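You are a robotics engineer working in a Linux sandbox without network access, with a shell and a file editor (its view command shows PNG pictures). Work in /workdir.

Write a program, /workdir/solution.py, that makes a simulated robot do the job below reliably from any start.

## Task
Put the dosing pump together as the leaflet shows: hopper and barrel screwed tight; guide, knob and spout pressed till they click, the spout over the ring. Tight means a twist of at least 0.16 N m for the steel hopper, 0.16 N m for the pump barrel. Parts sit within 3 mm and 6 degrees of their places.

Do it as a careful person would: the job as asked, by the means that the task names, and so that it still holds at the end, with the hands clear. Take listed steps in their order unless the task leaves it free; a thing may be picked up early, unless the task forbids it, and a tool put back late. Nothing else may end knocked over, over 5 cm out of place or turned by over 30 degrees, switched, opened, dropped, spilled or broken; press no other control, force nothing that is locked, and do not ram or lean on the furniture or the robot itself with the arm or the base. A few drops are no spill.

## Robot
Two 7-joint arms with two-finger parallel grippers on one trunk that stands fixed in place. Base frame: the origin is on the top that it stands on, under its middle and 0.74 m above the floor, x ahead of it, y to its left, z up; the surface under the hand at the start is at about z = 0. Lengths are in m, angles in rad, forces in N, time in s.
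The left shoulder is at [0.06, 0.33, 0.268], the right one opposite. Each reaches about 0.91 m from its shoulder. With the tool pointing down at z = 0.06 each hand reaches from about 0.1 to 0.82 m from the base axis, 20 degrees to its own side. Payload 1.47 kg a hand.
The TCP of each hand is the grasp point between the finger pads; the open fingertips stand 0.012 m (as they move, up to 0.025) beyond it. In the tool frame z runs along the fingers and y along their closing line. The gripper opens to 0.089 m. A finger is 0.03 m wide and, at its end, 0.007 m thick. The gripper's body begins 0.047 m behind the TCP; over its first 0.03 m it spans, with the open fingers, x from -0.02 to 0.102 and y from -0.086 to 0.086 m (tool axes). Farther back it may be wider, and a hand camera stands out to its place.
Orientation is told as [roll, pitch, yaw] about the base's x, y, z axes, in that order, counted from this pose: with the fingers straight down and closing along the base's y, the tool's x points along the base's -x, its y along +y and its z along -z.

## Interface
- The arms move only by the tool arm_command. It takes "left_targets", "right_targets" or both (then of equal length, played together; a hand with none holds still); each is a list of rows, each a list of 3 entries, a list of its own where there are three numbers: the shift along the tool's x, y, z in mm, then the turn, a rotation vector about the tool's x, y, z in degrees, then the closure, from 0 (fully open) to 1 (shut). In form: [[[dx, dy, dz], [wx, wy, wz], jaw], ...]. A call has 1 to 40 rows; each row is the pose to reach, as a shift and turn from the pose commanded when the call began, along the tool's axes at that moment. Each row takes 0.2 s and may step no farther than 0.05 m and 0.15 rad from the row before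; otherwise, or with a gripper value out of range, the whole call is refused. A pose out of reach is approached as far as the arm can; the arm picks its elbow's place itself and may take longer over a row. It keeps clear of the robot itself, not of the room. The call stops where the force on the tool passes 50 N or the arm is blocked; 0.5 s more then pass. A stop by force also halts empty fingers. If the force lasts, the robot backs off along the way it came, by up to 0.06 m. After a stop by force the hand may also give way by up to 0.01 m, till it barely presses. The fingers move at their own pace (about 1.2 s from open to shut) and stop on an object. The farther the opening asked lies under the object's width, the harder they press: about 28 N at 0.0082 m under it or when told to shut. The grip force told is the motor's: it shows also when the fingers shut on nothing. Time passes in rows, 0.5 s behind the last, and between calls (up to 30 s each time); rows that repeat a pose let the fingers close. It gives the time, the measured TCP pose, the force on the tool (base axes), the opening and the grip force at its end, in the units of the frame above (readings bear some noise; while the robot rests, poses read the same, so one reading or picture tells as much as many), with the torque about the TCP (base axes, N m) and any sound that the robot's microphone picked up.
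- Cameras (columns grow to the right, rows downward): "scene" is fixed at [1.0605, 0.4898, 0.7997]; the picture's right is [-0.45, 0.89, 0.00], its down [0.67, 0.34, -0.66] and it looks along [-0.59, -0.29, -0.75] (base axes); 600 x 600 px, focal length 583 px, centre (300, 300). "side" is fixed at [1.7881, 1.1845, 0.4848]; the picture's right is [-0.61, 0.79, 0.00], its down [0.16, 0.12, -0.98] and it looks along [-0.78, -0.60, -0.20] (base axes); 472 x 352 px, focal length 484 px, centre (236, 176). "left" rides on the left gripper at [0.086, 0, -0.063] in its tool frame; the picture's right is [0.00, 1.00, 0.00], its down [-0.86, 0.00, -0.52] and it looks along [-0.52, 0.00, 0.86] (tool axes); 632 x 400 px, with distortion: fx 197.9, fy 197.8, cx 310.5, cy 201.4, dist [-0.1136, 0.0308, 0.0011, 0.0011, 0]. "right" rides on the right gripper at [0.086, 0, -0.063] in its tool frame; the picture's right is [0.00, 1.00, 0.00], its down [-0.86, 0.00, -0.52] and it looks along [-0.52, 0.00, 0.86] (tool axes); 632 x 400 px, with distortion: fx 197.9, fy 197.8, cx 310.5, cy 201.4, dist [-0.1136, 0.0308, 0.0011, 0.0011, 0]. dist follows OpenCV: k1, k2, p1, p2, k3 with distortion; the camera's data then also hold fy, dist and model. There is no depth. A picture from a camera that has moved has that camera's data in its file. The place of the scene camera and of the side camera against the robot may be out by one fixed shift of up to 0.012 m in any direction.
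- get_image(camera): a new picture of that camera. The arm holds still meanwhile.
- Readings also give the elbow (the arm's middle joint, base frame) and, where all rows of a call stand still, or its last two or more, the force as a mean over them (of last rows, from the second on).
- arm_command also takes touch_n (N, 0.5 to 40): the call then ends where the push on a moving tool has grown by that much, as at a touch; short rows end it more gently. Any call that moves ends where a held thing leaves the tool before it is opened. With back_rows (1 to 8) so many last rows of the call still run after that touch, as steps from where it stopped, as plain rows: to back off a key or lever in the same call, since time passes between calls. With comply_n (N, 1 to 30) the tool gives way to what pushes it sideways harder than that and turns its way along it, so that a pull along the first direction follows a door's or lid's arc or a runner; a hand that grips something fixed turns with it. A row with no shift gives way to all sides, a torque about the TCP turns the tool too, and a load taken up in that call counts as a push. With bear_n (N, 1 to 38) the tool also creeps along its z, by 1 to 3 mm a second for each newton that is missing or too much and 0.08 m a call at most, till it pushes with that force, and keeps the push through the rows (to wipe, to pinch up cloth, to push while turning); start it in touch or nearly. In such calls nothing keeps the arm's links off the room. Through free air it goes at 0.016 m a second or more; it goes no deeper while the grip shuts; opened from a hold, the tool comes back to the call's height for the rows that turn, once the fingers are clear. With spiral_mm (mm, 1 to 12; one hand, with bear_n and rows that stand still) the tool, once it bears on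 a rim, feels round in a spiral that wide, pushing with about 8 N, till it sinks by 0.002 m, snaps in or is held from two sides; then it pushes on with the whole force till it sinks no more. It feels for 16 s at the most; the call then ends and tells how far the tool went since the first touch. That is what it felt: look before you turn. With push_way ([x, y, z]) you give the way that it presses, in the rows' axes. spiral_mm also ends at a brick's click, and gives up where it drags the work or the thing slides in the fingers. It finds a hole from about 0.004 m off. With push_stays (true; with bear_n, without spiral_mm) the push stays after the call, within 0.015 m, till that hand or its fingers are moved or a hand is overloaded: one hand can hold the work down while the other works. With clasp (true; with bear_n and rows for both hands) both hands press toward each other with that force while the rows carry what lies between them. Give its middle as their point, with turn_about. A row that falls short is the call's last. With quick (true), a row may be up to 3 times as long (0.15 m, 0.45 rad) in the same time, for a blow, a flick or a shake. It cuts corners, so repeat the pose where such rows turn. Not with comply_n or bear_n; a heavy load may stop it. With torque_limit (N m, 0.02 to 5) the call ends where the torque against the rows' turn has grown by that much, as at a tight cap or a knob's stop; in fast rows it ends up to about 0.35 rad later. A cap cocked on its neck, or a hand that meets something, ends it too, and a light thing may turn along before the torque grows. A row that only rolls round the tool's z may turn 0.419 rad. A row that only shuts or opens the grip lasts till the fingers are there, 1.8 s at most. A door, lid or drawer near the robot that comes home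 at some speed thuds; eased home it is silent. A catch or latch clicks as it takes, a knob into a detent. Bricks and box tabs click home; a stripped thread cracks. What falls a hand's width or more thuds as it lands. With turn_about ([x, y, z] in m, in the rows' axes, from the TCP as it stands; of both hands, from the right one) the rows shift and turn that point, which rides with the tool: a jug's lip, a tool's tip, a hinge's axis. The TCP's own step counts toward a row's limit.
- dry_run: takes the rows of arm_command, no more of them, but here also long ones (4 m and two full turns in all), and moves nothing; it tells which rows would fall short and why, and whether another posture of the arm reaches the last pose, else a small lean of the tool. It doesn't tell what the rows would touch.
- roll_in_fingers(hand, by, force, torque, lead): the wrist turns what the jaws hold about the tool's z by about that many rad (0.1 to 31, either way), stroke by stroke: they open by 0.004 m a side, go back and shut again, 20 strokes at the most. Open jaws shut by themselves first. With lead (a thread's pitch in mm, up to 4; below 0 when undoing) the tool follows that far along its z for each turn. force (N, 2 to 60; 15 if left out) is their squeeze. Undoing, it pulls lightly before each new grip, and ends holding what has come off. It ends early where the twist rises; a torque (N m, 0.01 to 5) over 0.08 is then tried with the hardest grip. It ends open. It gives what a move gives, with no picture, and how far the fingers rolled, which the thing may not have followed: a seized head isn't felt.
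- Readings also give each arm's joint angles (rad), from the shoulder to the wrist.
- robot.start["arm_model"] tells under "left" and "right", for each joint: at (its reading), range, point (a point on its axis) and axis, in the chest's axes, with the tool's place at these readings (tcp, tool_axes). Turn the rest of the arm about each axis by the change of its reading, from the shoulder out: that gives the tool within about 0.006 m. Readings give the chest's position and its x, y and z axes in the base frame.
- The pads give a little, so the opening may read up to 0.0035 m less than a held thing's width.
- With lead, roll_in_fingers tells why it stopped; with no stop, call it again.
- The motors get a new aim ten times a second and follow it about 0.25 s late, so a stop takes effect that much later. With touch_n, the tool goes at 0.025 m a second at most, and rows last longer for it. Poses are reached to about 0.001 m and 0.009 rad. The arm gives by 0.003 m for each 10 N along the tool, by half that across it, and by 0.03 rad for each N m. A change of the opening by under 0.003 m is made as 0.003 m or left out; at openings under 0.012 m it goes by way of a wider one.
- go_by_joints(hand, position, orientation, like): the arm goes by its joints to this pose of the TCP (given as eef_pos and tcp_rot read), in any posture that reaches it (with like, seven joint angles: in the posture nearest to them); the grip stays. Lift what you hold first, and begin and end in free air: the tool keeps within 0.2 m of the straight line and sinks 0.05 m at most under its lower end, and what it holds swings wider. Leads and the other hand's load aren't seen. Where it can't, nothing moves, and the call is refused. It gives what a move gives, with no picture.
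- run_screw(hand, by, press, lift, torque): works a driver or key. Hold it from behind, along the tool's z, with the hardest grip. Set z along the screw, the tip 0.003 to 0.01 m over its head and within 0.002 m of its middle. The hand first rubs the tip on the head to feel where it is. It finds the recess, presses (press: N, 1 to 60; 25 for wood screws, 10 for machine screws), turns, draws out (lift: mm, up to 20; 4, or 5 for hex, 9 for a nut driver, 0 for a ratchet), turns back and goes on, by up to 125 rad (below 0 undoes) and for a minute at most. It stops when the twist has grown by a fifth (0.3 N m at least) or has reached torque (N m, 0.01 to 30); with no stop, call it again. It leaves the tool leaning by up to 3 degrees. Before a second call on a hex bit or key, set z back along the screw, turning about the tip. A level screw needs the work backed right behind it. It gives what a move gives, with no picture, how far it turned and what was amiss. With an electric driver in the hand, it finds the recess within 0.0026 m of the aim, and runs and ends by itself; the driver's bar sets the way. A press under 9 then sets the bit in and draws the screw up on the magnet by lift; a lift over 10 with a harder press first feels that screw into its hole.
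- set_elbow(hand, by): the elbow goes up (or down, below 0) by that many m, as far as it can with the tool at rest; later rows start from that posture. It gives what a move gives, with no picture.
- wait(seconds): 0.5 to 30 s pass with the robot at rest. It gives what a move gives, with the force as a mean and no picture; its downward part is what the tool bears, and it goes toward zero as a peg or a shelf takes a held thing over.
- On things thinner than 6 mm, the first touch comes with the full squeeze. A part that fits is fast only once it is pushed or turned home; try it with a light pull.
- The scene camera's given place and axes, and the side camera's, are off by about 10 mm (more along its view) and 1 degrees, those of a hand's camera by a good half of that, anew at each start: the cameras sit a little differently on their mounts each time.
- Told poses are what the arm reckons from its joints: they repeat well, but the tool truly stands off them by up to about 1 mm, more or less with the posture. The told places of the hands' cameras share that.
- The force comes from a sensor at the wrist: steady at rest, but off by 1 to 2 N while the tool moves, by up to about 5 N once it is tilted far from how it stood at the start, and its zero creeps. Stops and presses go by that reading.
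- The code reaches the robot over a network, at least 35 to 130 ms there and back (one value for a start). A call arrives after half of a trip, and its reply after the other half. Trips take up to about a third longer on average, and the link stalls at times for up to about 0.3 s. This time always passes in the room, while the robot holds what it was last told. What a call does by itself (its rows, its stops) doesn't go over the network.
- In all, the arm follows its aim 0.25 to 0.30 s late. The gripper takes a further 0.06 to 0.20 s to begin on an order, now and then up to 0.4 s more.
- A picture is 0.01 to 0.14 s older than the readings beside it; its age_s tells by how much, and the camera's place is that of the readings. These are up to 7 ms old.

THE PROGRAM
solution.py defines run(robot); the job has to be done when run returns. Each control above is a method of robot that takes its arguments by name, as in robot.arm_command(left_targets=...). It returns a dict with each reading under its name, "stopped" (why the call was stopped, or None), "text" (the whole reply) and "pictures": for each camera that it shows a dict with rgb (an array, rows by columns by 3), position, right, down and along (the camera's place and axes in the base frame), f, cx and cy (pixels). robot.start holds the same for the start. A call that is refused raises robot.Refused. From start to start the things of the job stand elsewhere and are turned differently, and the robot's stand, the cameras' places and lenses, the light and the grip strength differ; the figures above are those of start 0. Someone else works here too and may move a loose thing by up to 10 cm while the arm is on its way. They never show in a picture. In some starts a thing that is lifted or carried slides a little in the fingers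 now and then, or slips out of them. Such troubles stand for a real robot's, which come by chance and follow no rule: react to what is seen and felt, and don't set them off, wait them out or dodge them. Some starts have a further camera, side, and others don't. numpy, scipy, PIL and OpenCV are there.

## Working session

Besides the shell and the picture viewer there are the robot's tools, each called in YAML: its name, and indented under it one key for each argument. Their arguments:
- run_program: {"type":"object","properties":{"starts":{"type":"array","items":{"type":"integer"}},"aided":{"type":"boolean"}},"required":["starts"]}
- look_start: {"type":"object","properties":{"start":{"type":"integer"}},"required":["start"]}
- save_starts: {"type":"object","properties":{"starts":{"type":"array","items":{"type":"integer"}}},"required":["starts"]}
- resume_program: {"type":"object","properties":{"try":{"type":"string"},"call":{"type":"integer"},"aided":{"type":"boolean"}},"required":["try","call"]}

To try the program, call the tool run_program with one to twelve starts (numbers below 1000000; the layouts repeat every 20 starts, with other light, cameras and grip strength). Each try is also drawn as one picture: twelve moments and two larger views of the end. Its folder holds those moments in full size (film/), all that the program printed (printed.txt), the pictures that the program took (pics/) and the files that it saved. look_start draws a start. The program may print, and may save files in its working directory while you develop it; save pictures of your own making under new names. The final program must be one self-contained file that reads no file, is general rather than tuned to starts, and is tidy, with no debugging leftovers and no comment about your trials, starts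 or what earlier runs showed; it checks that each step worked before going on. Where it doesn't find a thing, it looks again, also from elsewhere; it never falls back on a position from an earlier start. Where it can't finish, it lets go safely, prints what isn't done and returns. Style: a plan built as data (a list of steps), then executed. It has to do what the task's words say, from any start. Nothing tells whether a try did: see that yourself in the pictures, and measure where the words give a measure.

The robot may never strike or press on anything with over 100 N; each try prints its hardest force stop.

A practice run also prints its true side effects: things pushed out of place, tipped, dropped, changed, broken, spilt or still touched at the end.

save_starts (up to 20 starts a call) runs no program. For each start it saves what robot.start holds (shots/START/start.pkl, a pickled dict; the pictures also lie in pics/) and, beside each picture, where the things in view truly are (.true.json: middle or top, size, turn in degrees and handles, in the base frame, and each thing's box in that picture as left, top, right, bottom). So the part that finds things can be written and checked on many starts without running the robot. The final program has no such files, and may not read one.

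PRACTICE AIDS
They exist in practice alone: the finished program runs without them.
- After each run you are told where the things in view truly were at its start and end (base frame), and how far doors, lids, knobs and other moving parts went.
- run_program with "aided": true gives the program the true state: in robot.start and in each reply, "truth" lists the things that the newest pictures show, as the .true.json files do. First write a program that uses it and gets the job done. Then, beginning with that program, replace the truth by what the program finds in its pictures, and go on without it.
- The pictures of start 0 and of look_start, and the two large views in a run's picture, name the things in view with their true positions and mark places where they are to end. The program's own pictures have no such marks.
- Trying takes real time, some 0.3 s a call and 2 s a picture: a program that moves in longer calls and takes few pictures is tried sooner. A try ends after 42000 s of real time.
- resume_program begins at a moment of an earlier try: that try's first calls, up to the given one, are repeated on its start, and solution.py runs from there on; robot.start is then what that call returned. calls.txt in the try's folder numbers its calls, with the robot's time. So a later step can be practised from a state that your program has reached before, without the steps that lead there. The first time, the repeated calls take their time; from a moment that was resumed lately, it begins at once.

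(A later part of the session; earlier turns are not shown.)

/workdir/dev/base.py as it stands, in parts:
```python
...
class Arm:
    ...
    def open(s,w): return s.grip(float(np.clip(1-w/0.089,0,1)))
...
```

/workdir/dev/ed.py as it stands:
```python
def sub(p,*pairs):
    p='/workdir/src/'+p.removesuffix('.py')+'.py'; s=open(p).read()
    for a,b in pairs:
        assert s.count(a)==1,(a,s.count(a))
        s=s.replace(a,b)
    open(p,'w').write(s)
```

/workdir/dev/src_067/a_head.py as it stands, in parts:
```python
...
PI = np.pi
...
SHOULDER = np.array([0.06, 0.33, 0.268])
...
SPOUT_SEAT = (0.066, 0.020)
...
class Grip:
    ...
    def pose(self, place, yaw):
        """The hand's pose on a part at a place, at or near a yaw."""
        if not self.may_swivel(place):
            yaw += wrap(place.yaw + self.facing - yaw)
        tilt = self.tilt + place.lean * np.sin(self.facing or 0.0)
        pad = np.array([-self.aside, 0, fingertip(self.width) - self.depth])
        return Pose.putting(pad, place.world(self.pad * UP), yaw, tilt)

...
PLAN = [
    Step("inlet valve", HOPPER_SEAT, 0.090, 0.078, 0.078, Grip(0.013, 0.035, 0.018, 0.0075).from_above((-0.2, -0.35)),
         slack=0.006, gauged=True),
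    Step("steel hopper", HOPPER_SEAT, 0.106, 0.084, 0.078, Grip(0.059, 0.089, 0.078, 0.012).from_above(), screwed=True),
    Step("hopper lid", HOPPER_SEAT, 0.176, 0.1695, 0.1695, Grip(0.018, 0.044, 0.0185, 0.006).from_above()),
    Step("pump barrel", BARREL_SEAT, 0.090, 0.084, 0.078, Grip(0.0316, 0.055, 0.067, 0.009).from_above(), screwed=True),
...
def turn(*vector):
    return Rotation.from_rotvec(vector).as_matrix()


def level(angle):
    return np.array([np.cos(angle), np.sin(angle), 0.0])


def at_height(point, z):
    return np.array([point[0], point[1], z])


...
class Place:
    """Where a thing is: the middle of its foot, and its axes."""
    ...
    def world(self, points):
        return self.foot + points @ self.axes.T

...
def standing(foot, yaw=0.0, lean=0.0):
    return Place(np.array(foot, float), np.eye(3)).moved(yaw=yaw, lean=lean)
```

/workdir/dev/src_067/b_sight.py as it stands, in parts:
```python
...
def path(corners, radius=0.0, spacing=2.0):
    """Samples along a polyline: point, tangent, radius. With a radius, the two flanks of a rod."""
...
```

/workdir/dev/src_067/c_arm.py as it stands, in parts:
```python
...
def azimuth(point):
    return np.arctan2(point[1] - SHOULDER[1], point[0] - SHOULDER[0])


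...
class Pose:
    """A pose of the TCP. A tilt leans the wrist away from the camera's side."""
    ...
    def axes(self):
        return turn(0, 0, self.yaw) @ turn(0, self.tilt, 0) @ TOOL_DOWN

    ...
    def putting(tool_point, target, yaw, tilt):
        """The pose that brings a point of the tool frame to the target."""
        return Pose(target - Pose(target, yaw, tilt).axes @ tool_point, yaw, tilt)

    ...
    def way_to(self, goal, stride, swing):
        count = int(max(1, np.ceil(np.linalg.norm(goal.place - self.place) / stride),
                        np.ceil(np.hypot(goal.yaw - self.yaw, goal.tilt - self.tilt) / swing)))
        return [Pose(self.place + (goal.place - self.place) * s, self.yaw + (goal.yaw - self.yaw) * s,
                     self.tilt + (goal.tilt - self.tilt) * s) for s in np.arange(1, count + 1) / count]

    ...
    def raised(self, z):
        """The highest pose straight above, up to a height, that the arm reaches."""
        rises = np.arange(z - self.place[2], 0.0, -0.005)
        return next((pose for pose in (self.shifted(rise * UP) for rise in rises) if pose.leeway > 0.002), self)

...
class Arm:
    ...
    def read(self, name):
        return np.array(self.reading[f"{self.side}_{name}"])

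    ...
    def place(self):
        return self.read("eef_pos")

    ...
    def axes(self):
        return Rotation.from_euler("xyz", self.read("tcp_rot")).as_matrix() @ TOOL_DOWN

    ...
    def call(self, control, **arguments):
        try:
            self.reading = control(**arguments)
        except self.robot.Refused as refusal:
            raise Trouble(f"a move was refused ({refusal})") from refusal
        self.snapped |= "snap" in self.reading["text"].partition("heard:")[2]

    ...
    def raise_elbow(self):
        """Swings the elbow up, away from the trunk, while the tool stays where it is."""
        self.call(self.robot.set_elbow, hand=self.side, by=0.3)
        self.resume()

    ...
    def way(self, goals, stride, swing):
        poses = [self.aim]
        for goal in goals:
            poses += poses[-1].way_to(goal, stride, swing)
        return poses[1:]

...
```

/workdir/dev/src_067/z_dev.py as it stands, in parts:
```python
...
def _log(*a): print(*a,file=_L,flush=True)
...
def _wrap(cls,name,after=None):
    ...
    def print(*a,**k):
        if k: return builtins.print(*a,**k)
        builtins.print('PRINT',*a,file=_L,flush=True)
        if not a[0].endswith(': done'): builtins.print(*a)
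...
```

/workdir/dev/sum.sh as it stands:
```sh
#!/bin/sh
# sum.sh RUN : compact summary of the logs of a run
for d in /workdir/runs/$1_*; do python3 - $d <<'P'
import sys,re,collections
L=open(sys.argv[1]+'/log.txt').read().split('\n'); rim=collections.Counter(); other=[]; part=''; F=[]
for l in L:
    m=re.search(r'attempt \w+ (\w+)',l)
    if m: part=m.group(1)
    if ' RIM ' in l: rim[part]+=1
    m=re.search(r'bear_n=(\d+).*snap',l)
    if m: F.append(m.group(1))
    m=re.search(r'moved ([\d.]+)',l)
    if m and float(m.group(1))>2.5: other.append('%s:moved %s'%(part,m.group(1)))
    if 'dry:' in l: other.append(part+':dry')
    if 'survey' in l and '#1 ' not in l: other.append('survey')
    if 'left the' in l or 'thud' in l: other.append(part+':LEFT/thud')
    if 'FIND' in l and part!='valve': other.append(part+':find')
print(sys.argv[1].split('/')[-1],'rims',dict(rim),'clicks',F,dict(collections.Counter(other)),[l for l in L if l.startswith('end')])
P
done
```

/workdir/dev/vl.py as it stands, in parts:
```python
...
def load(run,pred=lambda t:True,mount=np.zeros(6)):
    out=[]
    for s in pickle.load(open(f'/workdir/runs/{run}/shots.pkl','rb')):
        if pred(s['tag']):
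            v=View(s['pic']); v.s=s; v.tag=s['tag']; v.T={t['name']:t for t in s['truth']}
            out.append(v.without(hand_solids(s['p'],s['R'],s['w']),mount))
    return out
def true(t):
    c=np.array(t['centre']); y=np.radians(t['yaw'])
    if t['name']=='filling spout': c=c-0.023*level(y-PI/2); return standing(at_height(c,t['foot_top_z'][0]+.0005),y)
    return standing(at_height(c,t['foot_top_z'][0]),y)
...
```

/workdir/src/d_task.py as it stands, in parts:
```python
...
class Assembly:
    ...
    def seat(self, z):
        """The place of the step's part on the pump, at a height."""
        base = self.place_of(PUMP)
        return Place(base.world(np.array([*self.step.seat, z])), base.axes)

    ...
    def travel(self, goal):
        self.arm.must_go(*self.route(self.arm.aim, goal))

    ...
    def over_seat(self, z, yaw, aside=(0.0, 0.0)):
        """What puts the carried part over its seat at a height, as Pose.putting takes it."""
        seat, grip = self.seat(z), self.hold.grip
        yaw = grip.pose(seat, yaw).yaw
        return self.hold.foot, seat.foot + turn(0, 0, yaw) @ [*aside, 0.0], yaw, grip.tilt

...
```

```bash
cd /workdir; cat > dev/k1.py <<'P'
exec(open('/workdir/dev/pl.py').read())
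import pickle
np.set_printoptions(precision=2)
S=pickle.load(open('/workdir/shots/0/start.pkl','rb')); M=S['arm_model']['left']
at,PT,AX=(np.array(M[k],float) for k in ('at','point','axis')); C=np.array([0,0,.268]); PT=PT+C
def fk(q):
    R=np.eye(3); t=np.zeros(3); P=[];A=[]
    for i in range(7):
        P.append(R@PT[i]+t); A.append(R@AX[i]); r=turn(*AX[i]*(q[i]-at[i])); t=t+R@(PT[i]-r@PT[i]); R=R@r
    p=R@(np.array(M['tcp'])+C)+t; X=R@np.array(M['tool_axes']).T
    return p,X,np.array(P),np.array(A)
def jac(q):
    p,X,P,A=fk(q); return np.vstack([np.cross(A,p-P).T,.3*A.T])
def solve(q,pose,steps=1):
    for _ in range(60):
        p,X,_,_=fk(q); e=np.r_[pose.place-p,.3*Rotation.from_matrix(pose.axes@X.T).as_rotvec()]
        if np.linalg.norm(e)<1e-5: break
        J=jac(q); d=J.T@np.linalg.solve(J@J.T+1e-5*np.eye(6),e); q=q+d*min(1,.1/np.abs(d).max())
    return q
def track(q,a,b):
    for p in a.way_to(b,.01,.03): q=solve(q,p)
    return q
def elbow_to(q,pose,z):
    for _ in range(400):
        n=np.linalg.svd(jac(q))[2][-1]; e=fk(q)[2][3][2]; g=fk(q+1e-3*n)[2][3][2]-e
        if abs(e-z)<.001 or abs(g)<2e-6: break
        q=solve(q+.01*n*np.sign(g*(z-e)),pose)
    return q
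if __name__=='__main__':
    q0=np.array([1.18,-.48,-1.06,2.18,-.44,1.24,-.01]); p,X,P,A=fk(q0); print(p,P[3]); p0=Pose(p,2.81-2*PI,0)
    rows=[]
    for n in range(20):
        f=glob.glob(f'/workdir/shots/{n}/*.true.json')+glob.glob(f'/workdir/shots/{n}/pics/*.true.json')
        T=[t for g in f for t in (lambda d:d['things'] if isinstance(d,dict) else d)(json.load(open(g))) if t['name']=='dosing pump base']
        if T: rows.append((T[0]['yaw'],n,T[0]['centre']))
    for yaw,n,c in sorted(rows):
        if not 0<yaw<170: continue
        base=standing([*c[:2],0],np.radians(yaw)); seat=Place(base.world(np.array([*SPOUT_SEAT,.065])),base.axes)
        goal=PLAN[7].presses[1].pose(seat,-PI); look=Pose(at_height(seat.foot,.25)+.06*level(goal.yaw),goal.yaw,0)
        q=track(q0,p0,look); out=[]
        for z in (.55,.52,.49,.46,.43):
            r=track(elbow_to(q,look,z),look,goal); out.append('%.2f:q6 %5.2f s%.3f'%(fk(r)[2][3][2],r[5],np.linalg.svd(jac(r))[1][-1]))
        print('%2d yaw %3d outward %.2f'%(n,yaw,goal.axes[:,2]@level(azimuth(goal.place))),' | '.join(out))
P
python3 dev/k1.py; for d in runs/06[89]_start*; do echo $d $(grep "DOWN filling" $d/log.txt | sed 's/.*TRUE//' ); done
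```

```text
[0.47 0.35 0.25] [0.06 0.45 0.54]
 8 yaw   4 outward 0.14 0.48:q6  0.69 s0.115 | 0.42:q6  0.80 s0.128 | 0.38:q6  0.91 s0.130 | 0.33:q6  1.04 s0.134 | 0.28:q6  1.17 s0.137
 0 yaw  13 outward 0.23 0.51:q6  0.59 s0.099 | 0.43:q6  0.68 s0.122 | 0.38:q6  0.81 s0.122 | 0.34:q6  0.94 s0.125 | 0.29:q6  1.08 s0.130
15 yaw  55 outward 0.46 0.53:q6  0.12 s0.076 | 0.49:q6  0.26 s0.077 | 0.42:q6  0.53 s0.084 | 0.36:q6  0.75 s0.104 | 0.30:q6  0.94 s0.121
10 yaw  64 outward 0.49 0.54:q6  0.04 s0.062 | 0.51:q6  0.18 s0.062 | 0.44:q6  0.49 s0.077 | 0.37:q6  0.75 s0.101 | 0.32:q6  0.93 s0.118
19 yaw  67 outward 0.53 0.55:q6 -0.04 s0.038 | 0.53:q6  0.12 s0.043 | 0.46:q6  0.51 s0.077 | 0.39:q6  0.76 s0.102 | 0.34:q6  0.95 s0.120
 3 yaw  80 outward 0.54 0.56:q6 -0.08 s0.028 | 0.55:q6  0.04 s0.034 | 0.47:q6  0.51 s0.075 | 0.40:q6  0.78 s0.102 | 0.34:q6  0.97 s0.120
16 yaw  86 outward 0.54 0.56:q6 -0.04 s0.019 | 0.55:q6  0.17 s0.031 | 0.49:q6  0.62 s0.086 | 0.43:q6  0.87 s0.112 | 0.38:q6  1.06 s0.128
17 yaw  87 outward 0.55 0.56:q6 -0.08 s0.013 | 0.56:q6  0.05 s0.030 | 0.49:q6  0.54 s0.075 | 0.42:q6  0.82 s0.103 | 0.37:q6  1.01 s0.120
18 yaw  91 outward 0.53 0.56:q6  0.06 s0.024 | 0.55:q6  0.29 s0.049 | 0.51:q6  0.60 s0.075 | 0.46:q6  0.87 s0.098 | 0.40:q6  1.09 s0.114
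 4 yaw 114 outward 0.46 0.56:q6  0.43 s0.069 | 0.56:q6  0.59 s0.086 | 0.53:q6  0.80 s0.093 | 0.49:q6  1.04 s0.108 | 0.44:q6  1.23 s0.119
 7 yaw 116 outward 0.44 0.56:q6  0.45 s0.074 | 0.56:q6  0.56 s0.062 | 0.53:q6  0.85 s0.084 | 0.48:q6  1.09 s0.114 | 0.44:q6  1.28 s0.129
 2 yaw 144 outward 0.28 0.56:q6  0.77 s0.113 | 0.56:q6  0.89 s0.114 | 0.55:q6  1.03 s0.095 | 0.52:q6  1.21 s0.096 | 0.48:q6  1.40 s0.107
runs/068_start100 [583.0, 187.0] y15.0 t3 z[63.0, 120.0] [-0.63, 0.98, 1.0]
runs/068_start87 [535.0, 268.0] y117.0 t1 z[65.0, 120.0] [-0.54, -1.29, 0.13]
runs/068_start96 [564.0, 238.0] y89.0 t1 z[65.0, 120.0] [-0.5, 1.0, -0.05]
runs/068_start98 [482.0, 249.0] y92.0 t1 z[65.0, 120.0] [-0.39, -0.26, -0.12]
runs/069_start102 [455.0, 325.0] y142.0 t2 z[64.0, 120.0] [-0.23, -1.28, 0.53]
runs/069_start103 [553.0, 325.0] y80.0 t1 z[65.0, 120.0] [-1.73, -0.63, 0.0]
runs/069_start104 [491.0, 284.0] y116.0 t1 z[64.0, 120.0] [-0.4, -1.38, 0.14]
runs/069_start105 [477.0, 174.0] y-111.0 t1 z[64.0, 120.0] [0.11, -0.15, 1.42]
runs/069_start106 [545.0, 160.0] y-101.0 t1 z[65.0, 120.0] [0.0, -0.07, 1.59]
runs/069_start107 [534.0, 268.0] y117.0 t1 z[65.0, 120.0] [-0.46, -1.24, 0.14]
runs/069_start108 [515.0, 206.0] y5.0 t2 z[64.0, 120.0] [-0.13, 0.79, 1.0]
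runs/069_start110 [546.0, 312.0] y62.0 t1 z[65.0, 120.0] [-1.68, -0.45, 0.33]
runs/069_start111 [568.0, 108.0] y-72.0 t3 z[63.0, 120.0] [0.0, 0.16, 1.65]
runs/069_start112 [529.0, 156.0] y-53.0 t2 z[64.0, 120.0] [0.09, 0.27, 1.45]
```

```bash
cd /workdir && cat > /tmp/k2.py <<'P'
__name__='x'; exec(open('/workdir/dev/k1.py').read())
def side(q):
    P=fk(q)[2]; return (P[3]-SHOULDER)@level(azimuth(P[5])+PI/2)
def swivel_to(q,pose,y):
    for _ in range(600):
        n=np.linalg.svd(jac(q))[2][-1]; e=side(q); g=side(q+1e-3*n)-e
        if abs(e-y)<.002: break
        q=solve(q+.01*n*np.sign(g*(y-e)),pose)
    return q
q0=np.array([1.18,-.48,-1.06,2.18,-.44,1.24,-.01]); p0=Pose(fk(q0)[0],2.81-2*PI,0)
print(side(q0))
for n in (15,10,19,3,16,17,18,4,7,2):
    f=glob.glob(f'/workdir/shots/{n}/*.true.json')+glob.glob(f'/workdir/shots/{n}/pics/*.true.json')
    T=[t for g in f for t in (lambda d:d['things'] if isinstance(d,dict) else d)(json.load(open(g))) if t['name']=='dosing pump base'][0]
    base=standing([*T['centre'][:2],0],np.radians(T['yaw'])); seat=Place(base.world(np.array([*SPOUT_SEAT,.065])),base.axes)
    goal=PLAN[7].presses[1].pose(seat,-PI); look=Pose(at_height(seat.foot,.25)+.06*level(goal.yaw),goal.yaw,0)
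    q=track(q0,p0,look); out=[]
    for y in (-.22,-.18,-.12,-.06,0,.06,.12,.18,.22):
        a=swivel_to(q,look,y); r=track(a,look,goal); out.append('%.2f %5.2f %.3f'%(fk(a)[2][3][2],r[5],np.linalg.svd(jac(r))[1][-1]))
    print('%2d %3d'%(n,T['yaw']),'|'.join(out))
P
python3 /tmp/k2.py; grep -h "elbow" runs/069_start10[347]/log.txt | sed -n '8p;16,17p;24,26p'
```

```text
0.12064078682908502
15  55 0.45  1.12 0.119|0.50  0.71 0.072|0.54  0.45 0.073|0.56  0.40 0.067|0.57  0.33 0.055|0.56  0.11 0.060|0.54  0.15 0.083|0.50  0.41 0.077|0.45  0.80 0.108
10  64 0.45  1.08 0.126|0.50  0.65 0.075|0.54  0.33 0.060|0.56  0.28 0.053|0.57  0.23 0.043|0.56  0.02 0.051|0.54  0.07 0.067|0.50  0.38 0.068|0.45  0.81 0.107
19  67 0.44  1.07 0.130|0.50  0.62 0.084|0.54  0.08 0.029|0.56  0.09 0.032|0.57  0.10 0.030|0.56 -0.06 0.035|0.54 -0.02 0.041|0.50  0.43 0.069|0.44  0.90 0.116
 3  80 0.45  0.96 0.117|0.50  0.50 0.071|0.54  0.07 0.031|0.56  0.04 0.025|0.57  0.00 0.017|0.56 -0.09 0.024|0.54 -0.07 0.030|0.50  0.38 0.061|0.45  0.84 0.108
16  86 0.44  0.92 0.117|0.50  0.46 0.070|0.54 -0.07 0.020|0.56 -0.10 0.016|0.57 -0.02 0.017|0.56 -0.04 0.019|0.54 -0.05 0.015|0.50  0.55 0.078|0.44  1.00 0.124
17  87 0.46  0.83 0.104|0.50  0.36 0.056|0.54 -0.05 0.017|0.56 -0.10 0.009|0.56 -0.12 0.015|0.56 -0.11 0.010|0.54 -0.07 0.016|0.50  0.36 0.056|0.46  0.83 0.103
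18  91 0.47  0.64 0.082|0.51  0.14 0.037|0.54 -0.06 0.041|0.55 -0.08 0.042|0.56 -0.08 0.031|0.55  0.03 0.021|0.54  0.17 0.037|0.51  0.43 0.061|0.47  0.80 0.092
 4 114 0.47  0.67 0.092|0.51  0.32 0.071|0.54  0.13 0.076|0.56  0.11 0.056|0.56  0.25 0.044|0.55  0.39 0.063|0.54  0.49 0.076|0.51  0.68 0.092|0.47  0.99 0.104
 7 116 0.45  0.82 0.111|0.50  0.45 0.083|0.54  0.19 0.089|0.56  0.14 0.061|0.57  0.38 0.062|0.56  0.43 0.071|0.54  0.48 0.074|0.50  0.74 0.070|0.45  1.15 0.120
 2 144 0.47  0.83 0.124|0.51  0.61 0.121|0.54  0.47 0.098|0.55  0.51 0.068|0.56  0.66 0.093|0.55  0.75 0.111|0.54  0.82 0.117|0.51  0.95 0.104|0.47  1.15 0.093
    elbow [-0.13, 0.4, 0.49] [0.31, -0.92, -0.2, 2.96, -0.18, 1.09, -0.68]
    elbow [-0.13, 0.41, 0.48] [0.32, -0.93, -0.22, 2.97, -0.2, 1.09, -0.65]
    elbow [-0.16, 0.41, 0.46] [0.32, -1.07, -0.04, 3.03, -0.04, 1.17, 0.62]
    elbow [-0.12, 0.41, 0.49] [0.37, -0.88, -0.27, 2.94, -0.23, 1.08, -0.63]
    elbow [-0.16, 0.41, 0.45] [0.3, -1.08, -0.21, 3.03, -0.2, 1.19, 0.17]
    elbow [-0.06, 0.4, 0.53] [0.66, -0.65, 0.27, 2.85, -0.3, 1.23, 2.26]
```

```bash
cd /workdir && python3 - <<'P'
import sys; sys.path.insert(0,'dev')
from ed import sub
sub('c_arm',('''    def raise_elbow(self):
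        """Swings the elbow up, away from the trunk, while the tool stays where it is."""
        self.call(self.robot.set_elbow, hand=self.side, by=0.3)
''','''    def swing_elbow(self, by):
        """Swings the elbow up or down while the tool stays where it is."""
        self.call(self.robot.set_elbow, hand=self.side, by=float(by))
'''))
sub('d_task',("            arm.raise_elbow()\n","            arm.swing_elbow(0.3)  # up and away from the trunk\n"),
('''    def straighten_wrist(self):
''','''    def descend(self, goal):
        """Travels to the seat. A hand that leans in line with the forearm moves in jerks, so the elbow makes way."""
        drop = self.arm.read("elbow")[2] - LOW_ELBOW
        if not self.step.is_round and goal.axes[:, 2] @ level(azimuth(goal.place)) > 0.3 and drop > 0.01:
            self.arm.swing_elbow(-drop)
        self.travel(goal)

    def straighten_wrist(self):
'''),
("self.travel(pose.raised(pose.place[2] + 0.05))","self.descend(pose.raised(pose.place[2] + 0.05))"),
("self.travel(Pose.putting(*self.over_seat(entry + 0.012, yaw)))","self.descend(Pose.putting(*self.over_seat(entry + 0.012, yaw)))"))
sub('a_head',("HIGH_PLACE = np","LOW_ELBOW = 0.46      # its height with the upper arm swung well aside\nHIGH_PLACE = np"))
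sub('z_dev',("_wrap(Arm,'raise_elbow',lambda s,o:_log('    elbow',","_wrap(Arm,'swing_elbow',lambda s,o,by:_log('    elbow %.2f'%by,"),
("'Tz %.2f w%.1f'%(s.twist,1000*s.width),","'Tz %.2f w%.1f q6 %.2f'%(s.twist,1000*s.width,s.read('joint angles')[5]),"))
P
./build.sh; grep -rn raise_elbow dev/*.py | cut -c1-80; sed -n 18,32p src/a_head.py
```

```text
UP = np.array([0.0, 0.0, 1.0])

# The robot. Lengths are in m, angles in rad, forces in N.
SHOULDER = np.array([0.06, 0.33, 0.268])
TOOL_DOWN = np.diag([-1.0, 1.0, -1.0])
FULL_OPENING = 0.089
FINGER_REACH = 0.025  # how far the fingertips may stand beyond the TCP
CAMERA_PLACE = np.array([0.086, 0.0, -0.063])
RIGHT_HAND_REST = np.array([0.33, -0.40, 0.45])
LOW_ELBOW = 0.46      # its height with the upper arm swung well aside
HIGH_PLACE = np.array([0.45, 0.33, 0.42])  # where the left hand is free to turn over ...
EASY_POSTURE = [0.0, -0.3, 0.0, 1.7, 0.0, 1.4, 0.0]  # ... into these joint angles

# Seeing.
MOUNT_SPREAD = np.array([0.004, 0.004, 0.008, 0.012, 0.012, 0.012])  # how far the camera may sit off its told place
```

run_program:
  starts: [115,116,117,118,119,123,124,127,130]
  aided: true

```text
start 115: the program ran to its end; ended at 675 s after 394 calls; force stops 0; side effects: none; picture: runs/071_start115/film.png
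truly, at the start (base frame, m): dosing pump base middle [0.495, 0.245, 0.045], turned 55.0 degrees; inlet valve middle [0.74, 0.298, 0.018], turned -173.0 degrees; pump piston middle [0.325, 0.17, 0.056], turned 180.0 degrees; hopper lid middle [0.822, 0.293, 0.018], turned -173.0 degrees; steel hopper middle [0.829, 0.188, 0.053], turned -173.0 degrees; pump barrel middle [0.245, 0.17, 0.042], turned 180.0 degrees; rod guide middle [0.327, 0.235, 0.012], turned 180.0 degrees; piston knob middle [0.327, 0.302, 0.016], turned 180.0 degrees; filling spout middle [0.25, 0.298, 0.052], turned 180.0 degrees; dosing pump leaflet middle [0.46, -0.045, 0.133], turned -170.0 degrees; washed pump tray middle [0.285, 0.23, 0.02], turned 180.0 degrees
truly, at the end (base frame, m): dosing pump base middle [0.495, 0.245, 0.045], turned 55.0 degrees; inlet valve middle [0.443, 0.206, 0.092], turned 172.0 degrees; pump piston middle [0.484, 0.263, 0.13], turned -95.0 degrees; hopper lid middle [0.444, 0.207, 0.183], turned 175.0 degrees; steel hopper middle [0.443, 0.206, 0.127], turned -172.0 degrees; pump barrel middle [0.484, 0.263, 0.116], turned -75.0 degrees; rod guide middle [0.484, 0.263, 0.152], turned -72.0 degrees; piston knob middle [0.484, 0.263, 0.186], turned -120.0 degrees; filling spout middle [0.536, 0.297, 0.091], turned 54.0 degrees; washed pump tray middle [0.285, 0.23, 0.02], turned 180.0 degrees; dosing pump leaflet middle [0.46, -0.045, 0.133], turned -170.0 degrees; washed hopper tray middle [0.793, 0.239, 0.006], turned -173.0 degrees

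start 116: the program ran to its end; ended at 802 s after 458 calls; force stops 0; side effects: none; picture: runs/071_start116/film.png
truly, at the start (base frame, m): dosing pump base middle [0.556, 0.172, 0.045], turned 86.0 degrees; inlet valve middle [0.722, 0.334, 0.018], turned -175.0 degrees; pump piston middle [0.325, 0.17, 0.056], turned 180.0 degrees; hopper lid middle [0.803, 0.325, 0.018], turned -175.0 degrees; steel hopper middle [0.806, 0.22, 0.053], turned -175.0 degrees; pump barrel middle [0.245, 0.17, 0.042], turned 180.0 degrees; rod guide middle [0.327, 0.235, 0.012], turned 180.0 degrees; piston knob middle [0.327, 0.302, 0.016], turned 180.0 degrees; filling spout middle [0.25, 0.298, 0.052], turned 180.0 degrees; dosing pump leaflet middle [0.446, -0.068, 0.133], turned -173.0 degrees; washed pump tray middle [0.285, 0.23, 0.02], turned 180.0 degrees
truly, at the end (base frame, m): dosing pump base middle [0.556, 0.172, 0.045], turned 86.0 degrees; inlet valve middle [0.532, 0.111, 0.092], turned 161.0 degrees; pump piston middle [0.537, 0.181, 0.13], turned -63.0 degrees; hopper lid middle [0.532, 0.111, 0.183], turned 161.0 degrees; steel hopper middle [0.532, 0.111, 0.127], turned 176.0 degrees; pump barrel middle [0.536, 0.181, 0.116], turned -43.0 degrees; rod guide middle [0.536, 0.181, 0.152], turned -41.0 degrees; piston knob middle [0.537, 0.181, 0.186], turned -121.0 degrees; filling spout middle [0.563, 0.237, 0.091], turned 86.0 degrees; washed pump tray middle [0.285, 0.23, 0.02], turned -180.0 degrees; dosing pump leaflet middle [0.446, -0.068, 0.133], turned -173.0 degrees; washed hopper tray middle [0.772, 0.273, 0.006], turned -175.0 degrees
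piston knob: the fingers did not get hold of it

start 117: the program ran to its end; ended at 886 s after 520 calls; force stops 0; side effects: none; picture: runs/071_start117/film.png
truly, at the start (base frame, m): dosing pump base middle [0.528, 0.245, 0.045], turned 87.0 degrees; inlet valve middle [0.695, 0.304, 0.018], turned -155.0 degrees; pump piston middle [0.325, 0.17, 0.056], turned 180.0 degrees; hopper lid middle [0.774, 0.324, 0.018], turned -155.0 degrees; steel hopper middle [0.814, 0.227, 0.053], turned -155.0 degrees; pump barrel middle [0.245, 0.17, 0.042], turned 180.0 degrees; rod guide middle [0.327, 0.235, 0.012], turned 180.0 degrees; piston knob middle [0.327, 0.302, 0.016], turned 180.0 degrees; filling spout middle [0.25, 0.298, 0.052], turned -180.0 degrees; dosing pump leaflet middle [0.526, -0.082, 0.133], turned 177.0 degrees; washed pump tray middle [0.285, 0.23, 0.02], turned 180.0 degrees
truly, at the end (base frame, m): dosing pump base middle [0.528, 0.245, 0.045], turned 87.0 degrees; inlet valve middle [0.504, 0.184, 0.092], turned 54.0 degrees; pump piston middle [0.509, 0.254, 0.13], turned -63.0 degrees; hopper lid middle [0.505, 0.183, 0.183], turned -173.0 degrees; steel hopper middle [0.505, 0.184, 0.127], turned -154.0 degrees; pump barrel middle [0.508, 0.254, 0.116], turned -43.0 degrees; rod guide middle [0.508, 0.254, 0.152], turned -39.0 degrees; piston knob middle [0.509, 0.254, 0.186], turned -88.0 degrees; filling spout middle [0.535, 0.31, 0.091], turned 87.0 degrees; washed pump tray middle [0.285, 0.23, 0.02], turned 180.0 degrees; washed hopper tray middle [0.763, 0.264, 0.006], turned -155.0 degrees; dosing pump leaflet middle [0.526, -0.082, 0.133], turned 177.0 degrees
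inlet valve: the inlet valve is not where it was

start 118: the program ran to its end; ended at 673 s after 377 calls; force stops 0; side effects: none; picture: runs/071_start118/film.png
truly, at the start (base frame, m): dosing pump base middle [0.48, 0.183, 0.045], turned 91.0 degrees; inlet valve middle [0.674, 0.301, 0.018], turned -172.0 degrees; pump piston middle [0.325, 0.17, 0.056], turned 180.0 degrees; hopper lid middle [0.755, 0.297, 0.018], turned -172.0 degrees; steel hopper middle [0.764, 0.192, 0.053], turned -172.0 degrees; pump barrel middle [0.245, 0.17, 0.042], turned 180.0 degrees; rod guide middle [0.327, 0.235, 0.012], turned 180.0 degrees; piston knob middle [0.327, 0.302, 0.016], turned 180.0 degrees; filling spout middle [0.25, 0.298, 0.052], turned -180.0 degrees; dosing pump leaflet middle [0.461, -0.098, 0.133], turned 166.0 degrees; washed pump tray middle [0.285, 0.23, 0.02], turned 180.0 degrees
truly, at the end (base frame, m): dosing pump base middle [0.48, 0.183, 0.045], turned 91.0 degrees; inlet valve middle [0.461, 0.121, 0.092], turned 163.0 degrees; pump piston middle [0.46, 0.191, 0.13], turned -34.0 degrees; hopper lid middle [0.461, 0.121, 0.183], turned 162.0 degrees; steel hopper middle [0.461, 0.121, 0.127], turned -179.0 degrees; pump barrel middle [0.46, 0.191, 0.116], turned -40.0 degrees; rod guide middle [0.46, 0.191, 0.152], turned -36.0 degrees; piston knob middle [0.46, 0.191, 0.186], turned -94.0 degrees; filling spout middle [0.482, 0.249, 0.091], turned 91.0 degrees; washed pump tray middle [0.285, 0.23, 0.02], turned -180.0 degrees; dosing pump leaflet middle [0.461, -0.098, 0.133], turned 166.0 degrees; washed hopper tray middle [0.727, 0.243, 0.006], turned -172.0 degrees

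start 119: the program ran to its end; ended at 775 s after 426 calls; force stops 0; side effects: none; picture: runs/071_start119/film.png
truly, at the start (base frame, m): dosing pump base middle [0.537, 0.191, 0.045], turned 67.0 degrees; inlet valve middle [0.697, 0.301, 0.018], turned -168.0 degrees; pump piston middle [0.325, 0.17, 0.056], turned 180.0 degrees; hopper lid middle [0.779, 0.302, 0.018], turned -168.0 degrees; steel hopper middle [0.795, 0.198, 0.053], turned -168.0 degrees; pump barrel middle [0.245, 0.17, 0.042], turned 180.0 degrees; rod guide middle [0.327, 0.235, 0.012], turned 180.0 degrees; piston knob middle [0.327, 0.302, 0.016], turned 180.0 degrees; filling spout middle [0.25, 0.298, 0.052], turned -180.0 degrees; dosing pump leaflet middle [0.541, -0.104, 0.133], turned 163.0 degrees; washed pump tray middle [0.285, 0.23, 0.02], turned 180.0 degrees
truly, at the end (base frame, m): dosing pump base middle [0.537, 0.191, 0.045], turned 67.0 degrees; inlet valve middle [0.494, 0.142, 0.092], turned 170.0 degrees; pump piston middle [0.522, 0.206, 0.13], turned -81.0 degrees; hopper lid middle [0.494, 0.142, 0.183], turned 170.0 degrees; steel hopper middle [0.494, 0.142, 0.127], turned -174.0 degrees; pump barrel middle [0.521, 0.206, 0.116], turned -62.0 degrees; rod guide middle [0.521, 0.206, 0.152], turned -62.0 degrees; piston knob middle [0.522, 0.206, 0.186], turned -104.0 degrees; filling spout middle [0.565, 0.251, 0.091], turned 68.0 degrees; washed pump tray middle [0.285, 0.23, 0.02], turned -180.0 degrees; washed hopper tray middle [0.755, 0.246, 0.006], turned -168.0 degrees; dosing pump leaflet middle [0.541, -0.104, 0.133], turned 163.0 degrees
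pump barrel: the arm stopped short (stopped in row 14 (left hand): the held thing left the tool; the commanded pose is now the measured one)

start 123: the program ran to its end; ended at 730 s after 433 calls; force stops 0; side effects: none; picture: runs/071_start123/film.png
truly, at the start (base frame, m): dosing pump base middle [0.539, 0.261, 0.045], turned 80.0 degrees; inlet valve middle [0.732, 0.305, 0.018], turned 168.0 degrees; pump piston middle [0.325, 0.17, 0.056], turned 180.0 degrees; hopper lid middle [0.807, 0.274, 0.018], turned 168.0 degrees; steel hopper middle [0.78, 0.172, 0.053], turned 168.0 degrees; pump barrel middle [0.245, 0.17, 0.042], turned 180.0 degrees; rod guide middle [0.327, 0.235, 0.012], turned 180.0 degrees; piston knob middle [0.327, 0.302, 0.016], turned 180.0 degrees; filling spout middle [0.25, 0.298, 0.052], turned -180.0 degrees; dosing pump leaflet middle [0.616, -0.08, 0.133], turned 170.0 degrees; washed pump tray middle [0.285, 0.23, 0.02], turned 180.0 degrees
truly, at the end (base frame, m): dosing pump base middle [0.539, 0.261, 0.045], turned 80.0 degrees; inlet valve middle [0.508, 0.203, 0.092], turned 155.0 degrees; pump piston middle [0.521, 0.273, 0.13], turned -70.0 degrees; hopper lid middle [0.508, 0.204, 0.183], turned 156.0 degrees; steel hopper middle [0.508, 0.204, 0.127], turned 178.0 degrees; pump barrel middle [0.521, 0.273, 0.116], turned -51.0 degrees; rod guide middle [0.521, 0.273, 0.152], turned -52.0 degrees; piston knob middle [0.521, 0.273, 0.186], turned -91.0 degrees; filling spout middle [0.554, 0.326, 0.091], turned 80.0 degrees; washed pump tray middle [0.285, 0.23, 0.02], turned 180.0 degrees; washed hopper tray middle [0.762, 0.232, 0.006], turned 168.0 degrees

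start 124: the program ran to its end; ended at 686 s after 385 calls; force stops 0; side effects: none; picture: runs/071_start124/film.png
truly, at the start (base frame, m): dosing pump base middle [0.516, 0.222, 0.045], turned 114.0 degrees; inlet valve middle [0.736, 0.317, 0.018], turned 175.0 degrees; pump piston middle [0.325, 0.17, 0.056], turned 180.0 degrees; hopper lid middle [0.815, 0.295, 0.018], turned 175.0 degrees; steel hopper middle [0.801, 0.191, 0.053], turned 175.0 degrees; pump barrel middle [0.245, 0.17, 0.042], turned 180.0 degrees; rod guide middle [0.327, 0.235, 0.012], turned 180.0 degrees; piston knob middle [0.327, 0.302, 0.016], turned 180.0 degrees; filling spout middle [0.25, 0.298, 0.052], turned 180.0 degrees; dosing pump leaflet middle [0.45, -0.075, 0.133], turned -172.0 degrees; washed pump tray middle [0.285, 0.23, 0.02], turned 180.0 degrees
truly, at the end (base frame, m): dosing pump base middle [0.516, 0.222, 0.045], turned 114.0 degrees; inlet valve middle [0.523, 0.157, 0.092], turned 155.0 degrees; pump piston middle [0.495, 0.221, 0.13], turned -31.0 degrees; hopper lid middle [0.524, 0.157, 0.183], turned 157.0 degrees; steel hopper middle [0.523, 0.157, 0.127], turned 177.0 degrees; pump barrel middle [0.494, 0.221, 0.116], turned -13.0 degrees; rod guide middle [0.494, 0.221, 0.152], turned -12.0 degrees; piston knob middle [0.495, 0.221, 0.186], turned -75.0 degrees; filling spout middle [0.491, 0.283, 0.091], turned 116.0 degrees; washed pump tray middle [0.285, 0.23, 0.02], turned -180.0 degrees; dosing pump leaflet middle [0.45, -0.075, 0.133], turned -172.0 degrees

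start 127: the program ran to its end; ended at 719 s after 395 calls; force stops 0; side effects: none; picture: runs/071_start127/film.png
truly, at the start (base frame, m): dosing pump base middle [0.561, 0.207, 0.045], turned 116.0 degrees; inlet valve middle [0.744, 0.318, 0.018], turned 174.0 degrees; pump piston middle [0.332, 0.168, 0.056], turned 179.0 degrees; hopper lid middle [0.822, 0.295, 0.018], turned 174.0 degrees; steel hopper middle [0.807, 0.191, 0.053], turned 174.0 degrees; pump barrel middle [0.252, 0.169, 0.042], turned 179.0 degrees; rod guide middle [0.335, 0.233, 0.012], turned 179.0 degrees; piston knob middle [0.335, 0.3, 0.016], turned 179.0 degrees; filling spout middle [0.258, 0.297, 0.052], turned 179.0 degrees; dosing pump leaflet middle [0.4, -0.063, 0.133], turned 173.0 degrees; washed pump tray middle [0.293, 0.229, 0.02], turned 179.0 degrees
truly, at the end (base frame, m): dosing pump base middle [0.561, 0.207, 0.045], turned 116.0 degrees; inlet valve middle [0.569, 0.143, 0.092], turned 152.0 degrees; pump piston middle [0.539, 0.205, 0.13], turned -31.0 degrees; hopper lid middle [0.57, 0.143, 0.183], turned 157.0 degrees; steel hopper middle [0.57, 0.143, 0.127], turned 175.0 degrees; pump barrel middle [0.539, 0.206, 0.116], turned -14.0 degrees; rod guide middle [0.539, 0.206, 0.152], turned -11.0 degrees; piston knob middle [0.539, 0.205, 0.186], turned -56.0 degrees; filling spout middle [0.534, 0.268, 0.091], turned 117.0 degrees; washed pump tray middle [0.292, 0.229, 0.02], turned 179.0 degrees; dosing pump leaflet middle [0.4, -0.063, 0.133], turned 173.0 degrees; washed hopper tray middle [0.783, 0.249, 0.006], turned 174.0 degrees

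start 130: the program ran to its end; ended at 708 s after 390 calls; force stops 0; side effects: none; picture: runs/071_start130/film.png
truly, at the start (base frame, m): dosing pump base middle [0.515, 0.254, 0.045], turned 64.0 degrees; inlet valve middle [0.745, 0.34, 0.018], turned 177.0 degrees; pump piston middle [0.332, 0.156, 0.056], turned -176.0 degrees; hopper lid middle [0.824, 0.32, 0.018], turned 177.0 degrees; steel hopper middle [0.812, 0.216, 0.053], turned 177.0 degrees; pump barrel middle [0.252, 0.151, 0.042], turned -176.0 degrees; rod guide middle [0.329, 0.221, 0.012], turned -176.0 degrees; piston knob middle [0.324, 0.288, 0.016], turned -176.0 degrees; filling spout middle [0.248, 0.279, 0.052], turned -176.0 degrees; dosing pump leaflet middle [0.555, -0.049, 0.133], turned -177.0 degrees; washed pump tray middle [0.288, 0.213, 0.02], turned -176.0 degrees
truly, at the end (base frame, m): dosing pump base middle [0.515, 0.255, 0.045], turned 64.0 degrees; inlet valve middle [0.469, 0.208, 0.092], turned 157.0 degrees; pump piston middle [0.501, 0.271, 0.13], turned -78.0 degrees; hopper lid middle [0.47, 0.208, 0.183], turned 160.0 degrees; steel hopper middle [0.47, 0.208, 0.127], turned 178.0 degrees; pump barrel middle [0.501, 0.271, 0.116], turned -59.0 degrees; rod guide middle [0.501, 0.271, 0.152], turned -68.0 degrees; piston knob middle [0.501, 0.271, 0.186], turned -104.0 degrees; filling spout middle [0.546, 0.312, 0.091], turned 63.0 degrees; washed pump tray middle [0.287, 0.213, 0.02], turned -176.0 degrees; washed hopper tray middle [0.786, 0.272, 0.006], turned 177.0 degrees; dosing pump leaflet middle [0.555, -0.049, 0.133], turned -177.0 degrees
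```

```bash
cd /workdir; rm -rf dev/src_071; cp -r src dev/src_071; dev/sum.sh 071; for d in runs/071_*; do echo $d $(sed -n '/attempt filling spout/,$p' $d/log.txt | grep -o "q6 [-0-9.]*" | awk 'NR>1{print $2}' | sort -n | head -1) $(grep "elbow -" $d/log.txt | cut -c1-36); done; grep -n -B14 -A3 "PRINT piston knob: the" runs/071_start116/log.txt | cut -c1-190
```

```text
071_start115 rims {'guide': 5} clicks ['31', '25', '18'] {'survey': 1, 'hopper:find': 1, 'lid:find': 2, 'lid:moved 21.1': 1, 'lid:moved 75.5': 1, 'piston:find': 1} ['end calls 394 t 675.4 cpu 76']
071_start116 rims {'piston': 1, 'spout': 8} clicks ['25', '25', '25'] {'survey': 2, 'hopper:find': 1, 'piston:find': 1, 'knob:find': 3} ['end calls 458 t 801.9 cpu 136']
071_start117 rims {'barrel': 1, 'guide': 1, 'spout': 20} clicks ['25', '31', '18'] {'survey': 2} ['end calls 520 t 885.5 cpu 127']
071_start118 rims {} clicks ['18', '25', '18'] {'survey': 1} ['end calls 377 t 672.9 cpu 69']
071_start119 rims {'valve': 6, 'spout': 1} clicks ['25', '31', '18'] {'survey': 2, 'barrel:LEFT/thud': 1, 'barrel:find': 2, 'piston:find': 1, 'spout:find': 2, 'spout:moved 3.1': 1} ['end calls 426 t 775.0 cpu 164']
071_start123 rims {'guide': 2, 'spout': 7} clicks ['25', '18', '18'] {'survey': 1, 'hopper:find': 1} ['end calls 433 t 730.1 cpu 73']
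071_start124 rims {'knob': 3} clicks ['25', '31', '10'] {'survey': 1} ['end calls 385 t 685.8 cpu 70']
071_start127 rims {'valve': 2} clicks ['31', '25', '25'] {'survey': 1} ['end calls 395 t 718.8 cpu 68']
071_start130 rims {'valve': 2, 'piston': 2, 'guide': 2} clicks ['31', '18', '18'] {'survey': 1, 'hopper:find': 1, 'piston:find': 1} ['end calls 390 t 707.6 cpu 74']
runs/071_start115 0.61 elbow -0.09 [0.1, 0.55, 0.47] [1
runs/071_start116 0.70 elbow -0.09 [0.16, 0.53, 0.46] [ elbow -0.01 [0.16, 0.53, 0.46] [
runs/071_start117 0.61 elbow -0.05 [0.1, 0.55, 0.47] [1 elbow -0.02 [0.1, 0.56, 0.46] [1
runs/071_start118 0.60 elbow -0.05 [0.09, 0.55, 0.47] [
runs/071_start119 0.54 elbow -0.10 [0.15, 0.53, 0.47] [
runs/071_start123 0.60 elbow -0.08 [0.1, 0.55, 0.46] [1
runs/071_start124 0.84 elbow -0.08 [0.1, 0.55, 0.46] [1
runs/071_start127 0.97 elbow -0.09 [0.15, 0.54, 0.46] [
runs/071_start130 0.60 elbow -0.09 [0.11, 0.56, 0.46] [
234-     follow 1 [556.2, 171.1, 0.0] y86.2 share 0.58
235-    spot pump base pic 43 moved 0.1 TRUE [556.0, 172.0] y86.0 t0 z[0.0, 90.0]
236-     rise -0.8 share 0.71 TRUE [536.0, 181.0] y-41.0 t0 z[145.0, 160.0]
237-PRINT rod guide: done
238-#296 attempt piston knob
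239-    grip tilt 0.00 None world 0.00 w30 rest 0.00 swivel 0.00
240-    elbow 0.30 [-0.17, 0.38, 0.44] [0.18, -1.12, -0.08, 3.04, -0.08, 1.22, 0.07]
241-     follow 1 [327.0, 301.4, 4.0] y0.0 share 0.85
242-    spot piston knob pic 44 moved 0.5 TRUE [327.0, 302.0] y180.0 t0 z[4.0, 28.0]
243-     follow 1 [326.9, 301.3, 4.0] y0.0 share 0.64
244-     follow 2 [327.0, 301.4, 4.0] y0.0 share 0.75
245-    spot piston knob pic 45 moved 0.1 TRUE [327.0, 302.0] y180.0 t0 z[4.0, 28.0]
246-#302 take 
247-   #305 t550 touch_=6 p [327.1, 301.5, 32.5] rot [0.0, 0.0, 3.04] F [0.1, 0.1, 0.8] Tz 0.01 w52.0 q6 0.39   
248:PRINT piston knob: the fingers did not get hold of it
249-#306 recover 
250-#308 attempt piston knob
251-#308 survey 
```

```bash
cd /workdir && sed -n '/mount/,/attempt steel/p' runs/071_start117/log.txt | grep -v "touch_\|^     follow" | cut -c1-150 | head -70
```

```text
  mount [3.5, 2.3, -9.7, -2.6, 1.8, -6.0]
     FIND [694.2, 303.1, 4.0] y0.0 lean 0 share 0.68
     FIND [812.6, 226.7, 4.0] y0.0 lean 0 share 0.62
     FIND [772.9, 323.8, 4.0] y-0.0 lean 0 share 0.61
     FIND [244.4, 169.3, 4.0] y-0.0 lean 0 share 0.50
     FIND [324.6, 169.7, 4.0] y-0.0 lean 0 share 0.61
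     FIND [326.6, 234.8, 4.0] y0.0 lean 0 share 0.81
     FIND [326.8, 301.5, 4.0] y0.0 lean 0 share 0.71
     FIND [249.8, 274.4, 24.5] y179.6 lean 0 share 0.61
     FIND [527.8, 244.6, 0.0] y86.5 lean 0 share 0.58
  mount [3.5, 2.3, -9.7, -2.6, 1.8, -6.0]
    grip tilt 0.00 None world 0.00 w13 rest 0.00 swivel 0.00
    elbow 0.30 [0.21, 0.33, 0.53] [-0.0, 0.34, 0.05, 1.84, -0.02, 0.97, 0.01]
     FIND [578.1, 331.7, 4.0] y0.0 lean 0 share 0.45
    spot inlet valve pic 10 moved 0.3 TRUE [695.0, 304.0] y-155.0 t0 z[4.0, 32.0]
     FIND [580.4, 331.4, 4.0] y0.0 lean 0 share 0.31
PRINT inlet valve: the inlet valve is not where it was
#26 recover 
#27 attempt inlet valve
#27 survey 
     rise 2.8 share 0.16 TRUE [768.0, 237.0] y-135.0 t0 z[4.0, 32.0]
     FIND [767.5, 237.6, 3.8] y0.0 lean 0 share 0.74
     FIND [762.0, 238.6, 12.2] y-101.0 lean 100 share 0.44
    FALLEN ([767.5, 237.6, 17.8], 0) TRUE [768.0, 237.0] y-135.0 t0 z[4.0, 32.0]
    grip tilt -0.20 None world -0.20 w13 rest 0.00 swivel 2.79
    elbow 0.30 [0.3, 0.32, 0.44] [0.03, 0.78, 0.12, 1.28, -0.03, 0.9, 2.79]
    spot inlet valve pic 21 moved 0.6 TRUE [768.0, 237.0] y-135.0 t0 z[4.0, 32.0]
    spot inlet valve pic 22 moved 0.4 TRUE [768.0, 237.0] y-135.0 t0 z[4.0, 32.0]
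#52 take 
    weight 0.30 TRUE [768.0, 238.0] y-135.0 t0 z[34.0, 63.0]
#57 carry 
    spot pump base pic 23 moved 0.3 TRUE [528.0, 245.0] y87.0 t0 z[0.0, 90.0]
    spot pump base pic 24 moved 0.2 TRUE [528.0, 245.0] y87.0 t0 z[0.0, 90.0]
#68 lower 
    DOWN inlet valve [504.1, 183.9, 77.9] seat [503.9, 183.9, 78.0] TRUE [504.0, 184.0] y54.0 t0 z[78.0, 106.0] 
#73 inspect 
    spot pump base pic 25 moved 0.2 TRUE [528.0, 245.0] y87.0 t0 z[0.0, 90.0]
     rise 0.9 share 0.36 TRUE [504.0, 184.0] y54.0 t0 z[78.0, 106.0]
PRINT inlet valve: done
#74 attempt steel hopper
```

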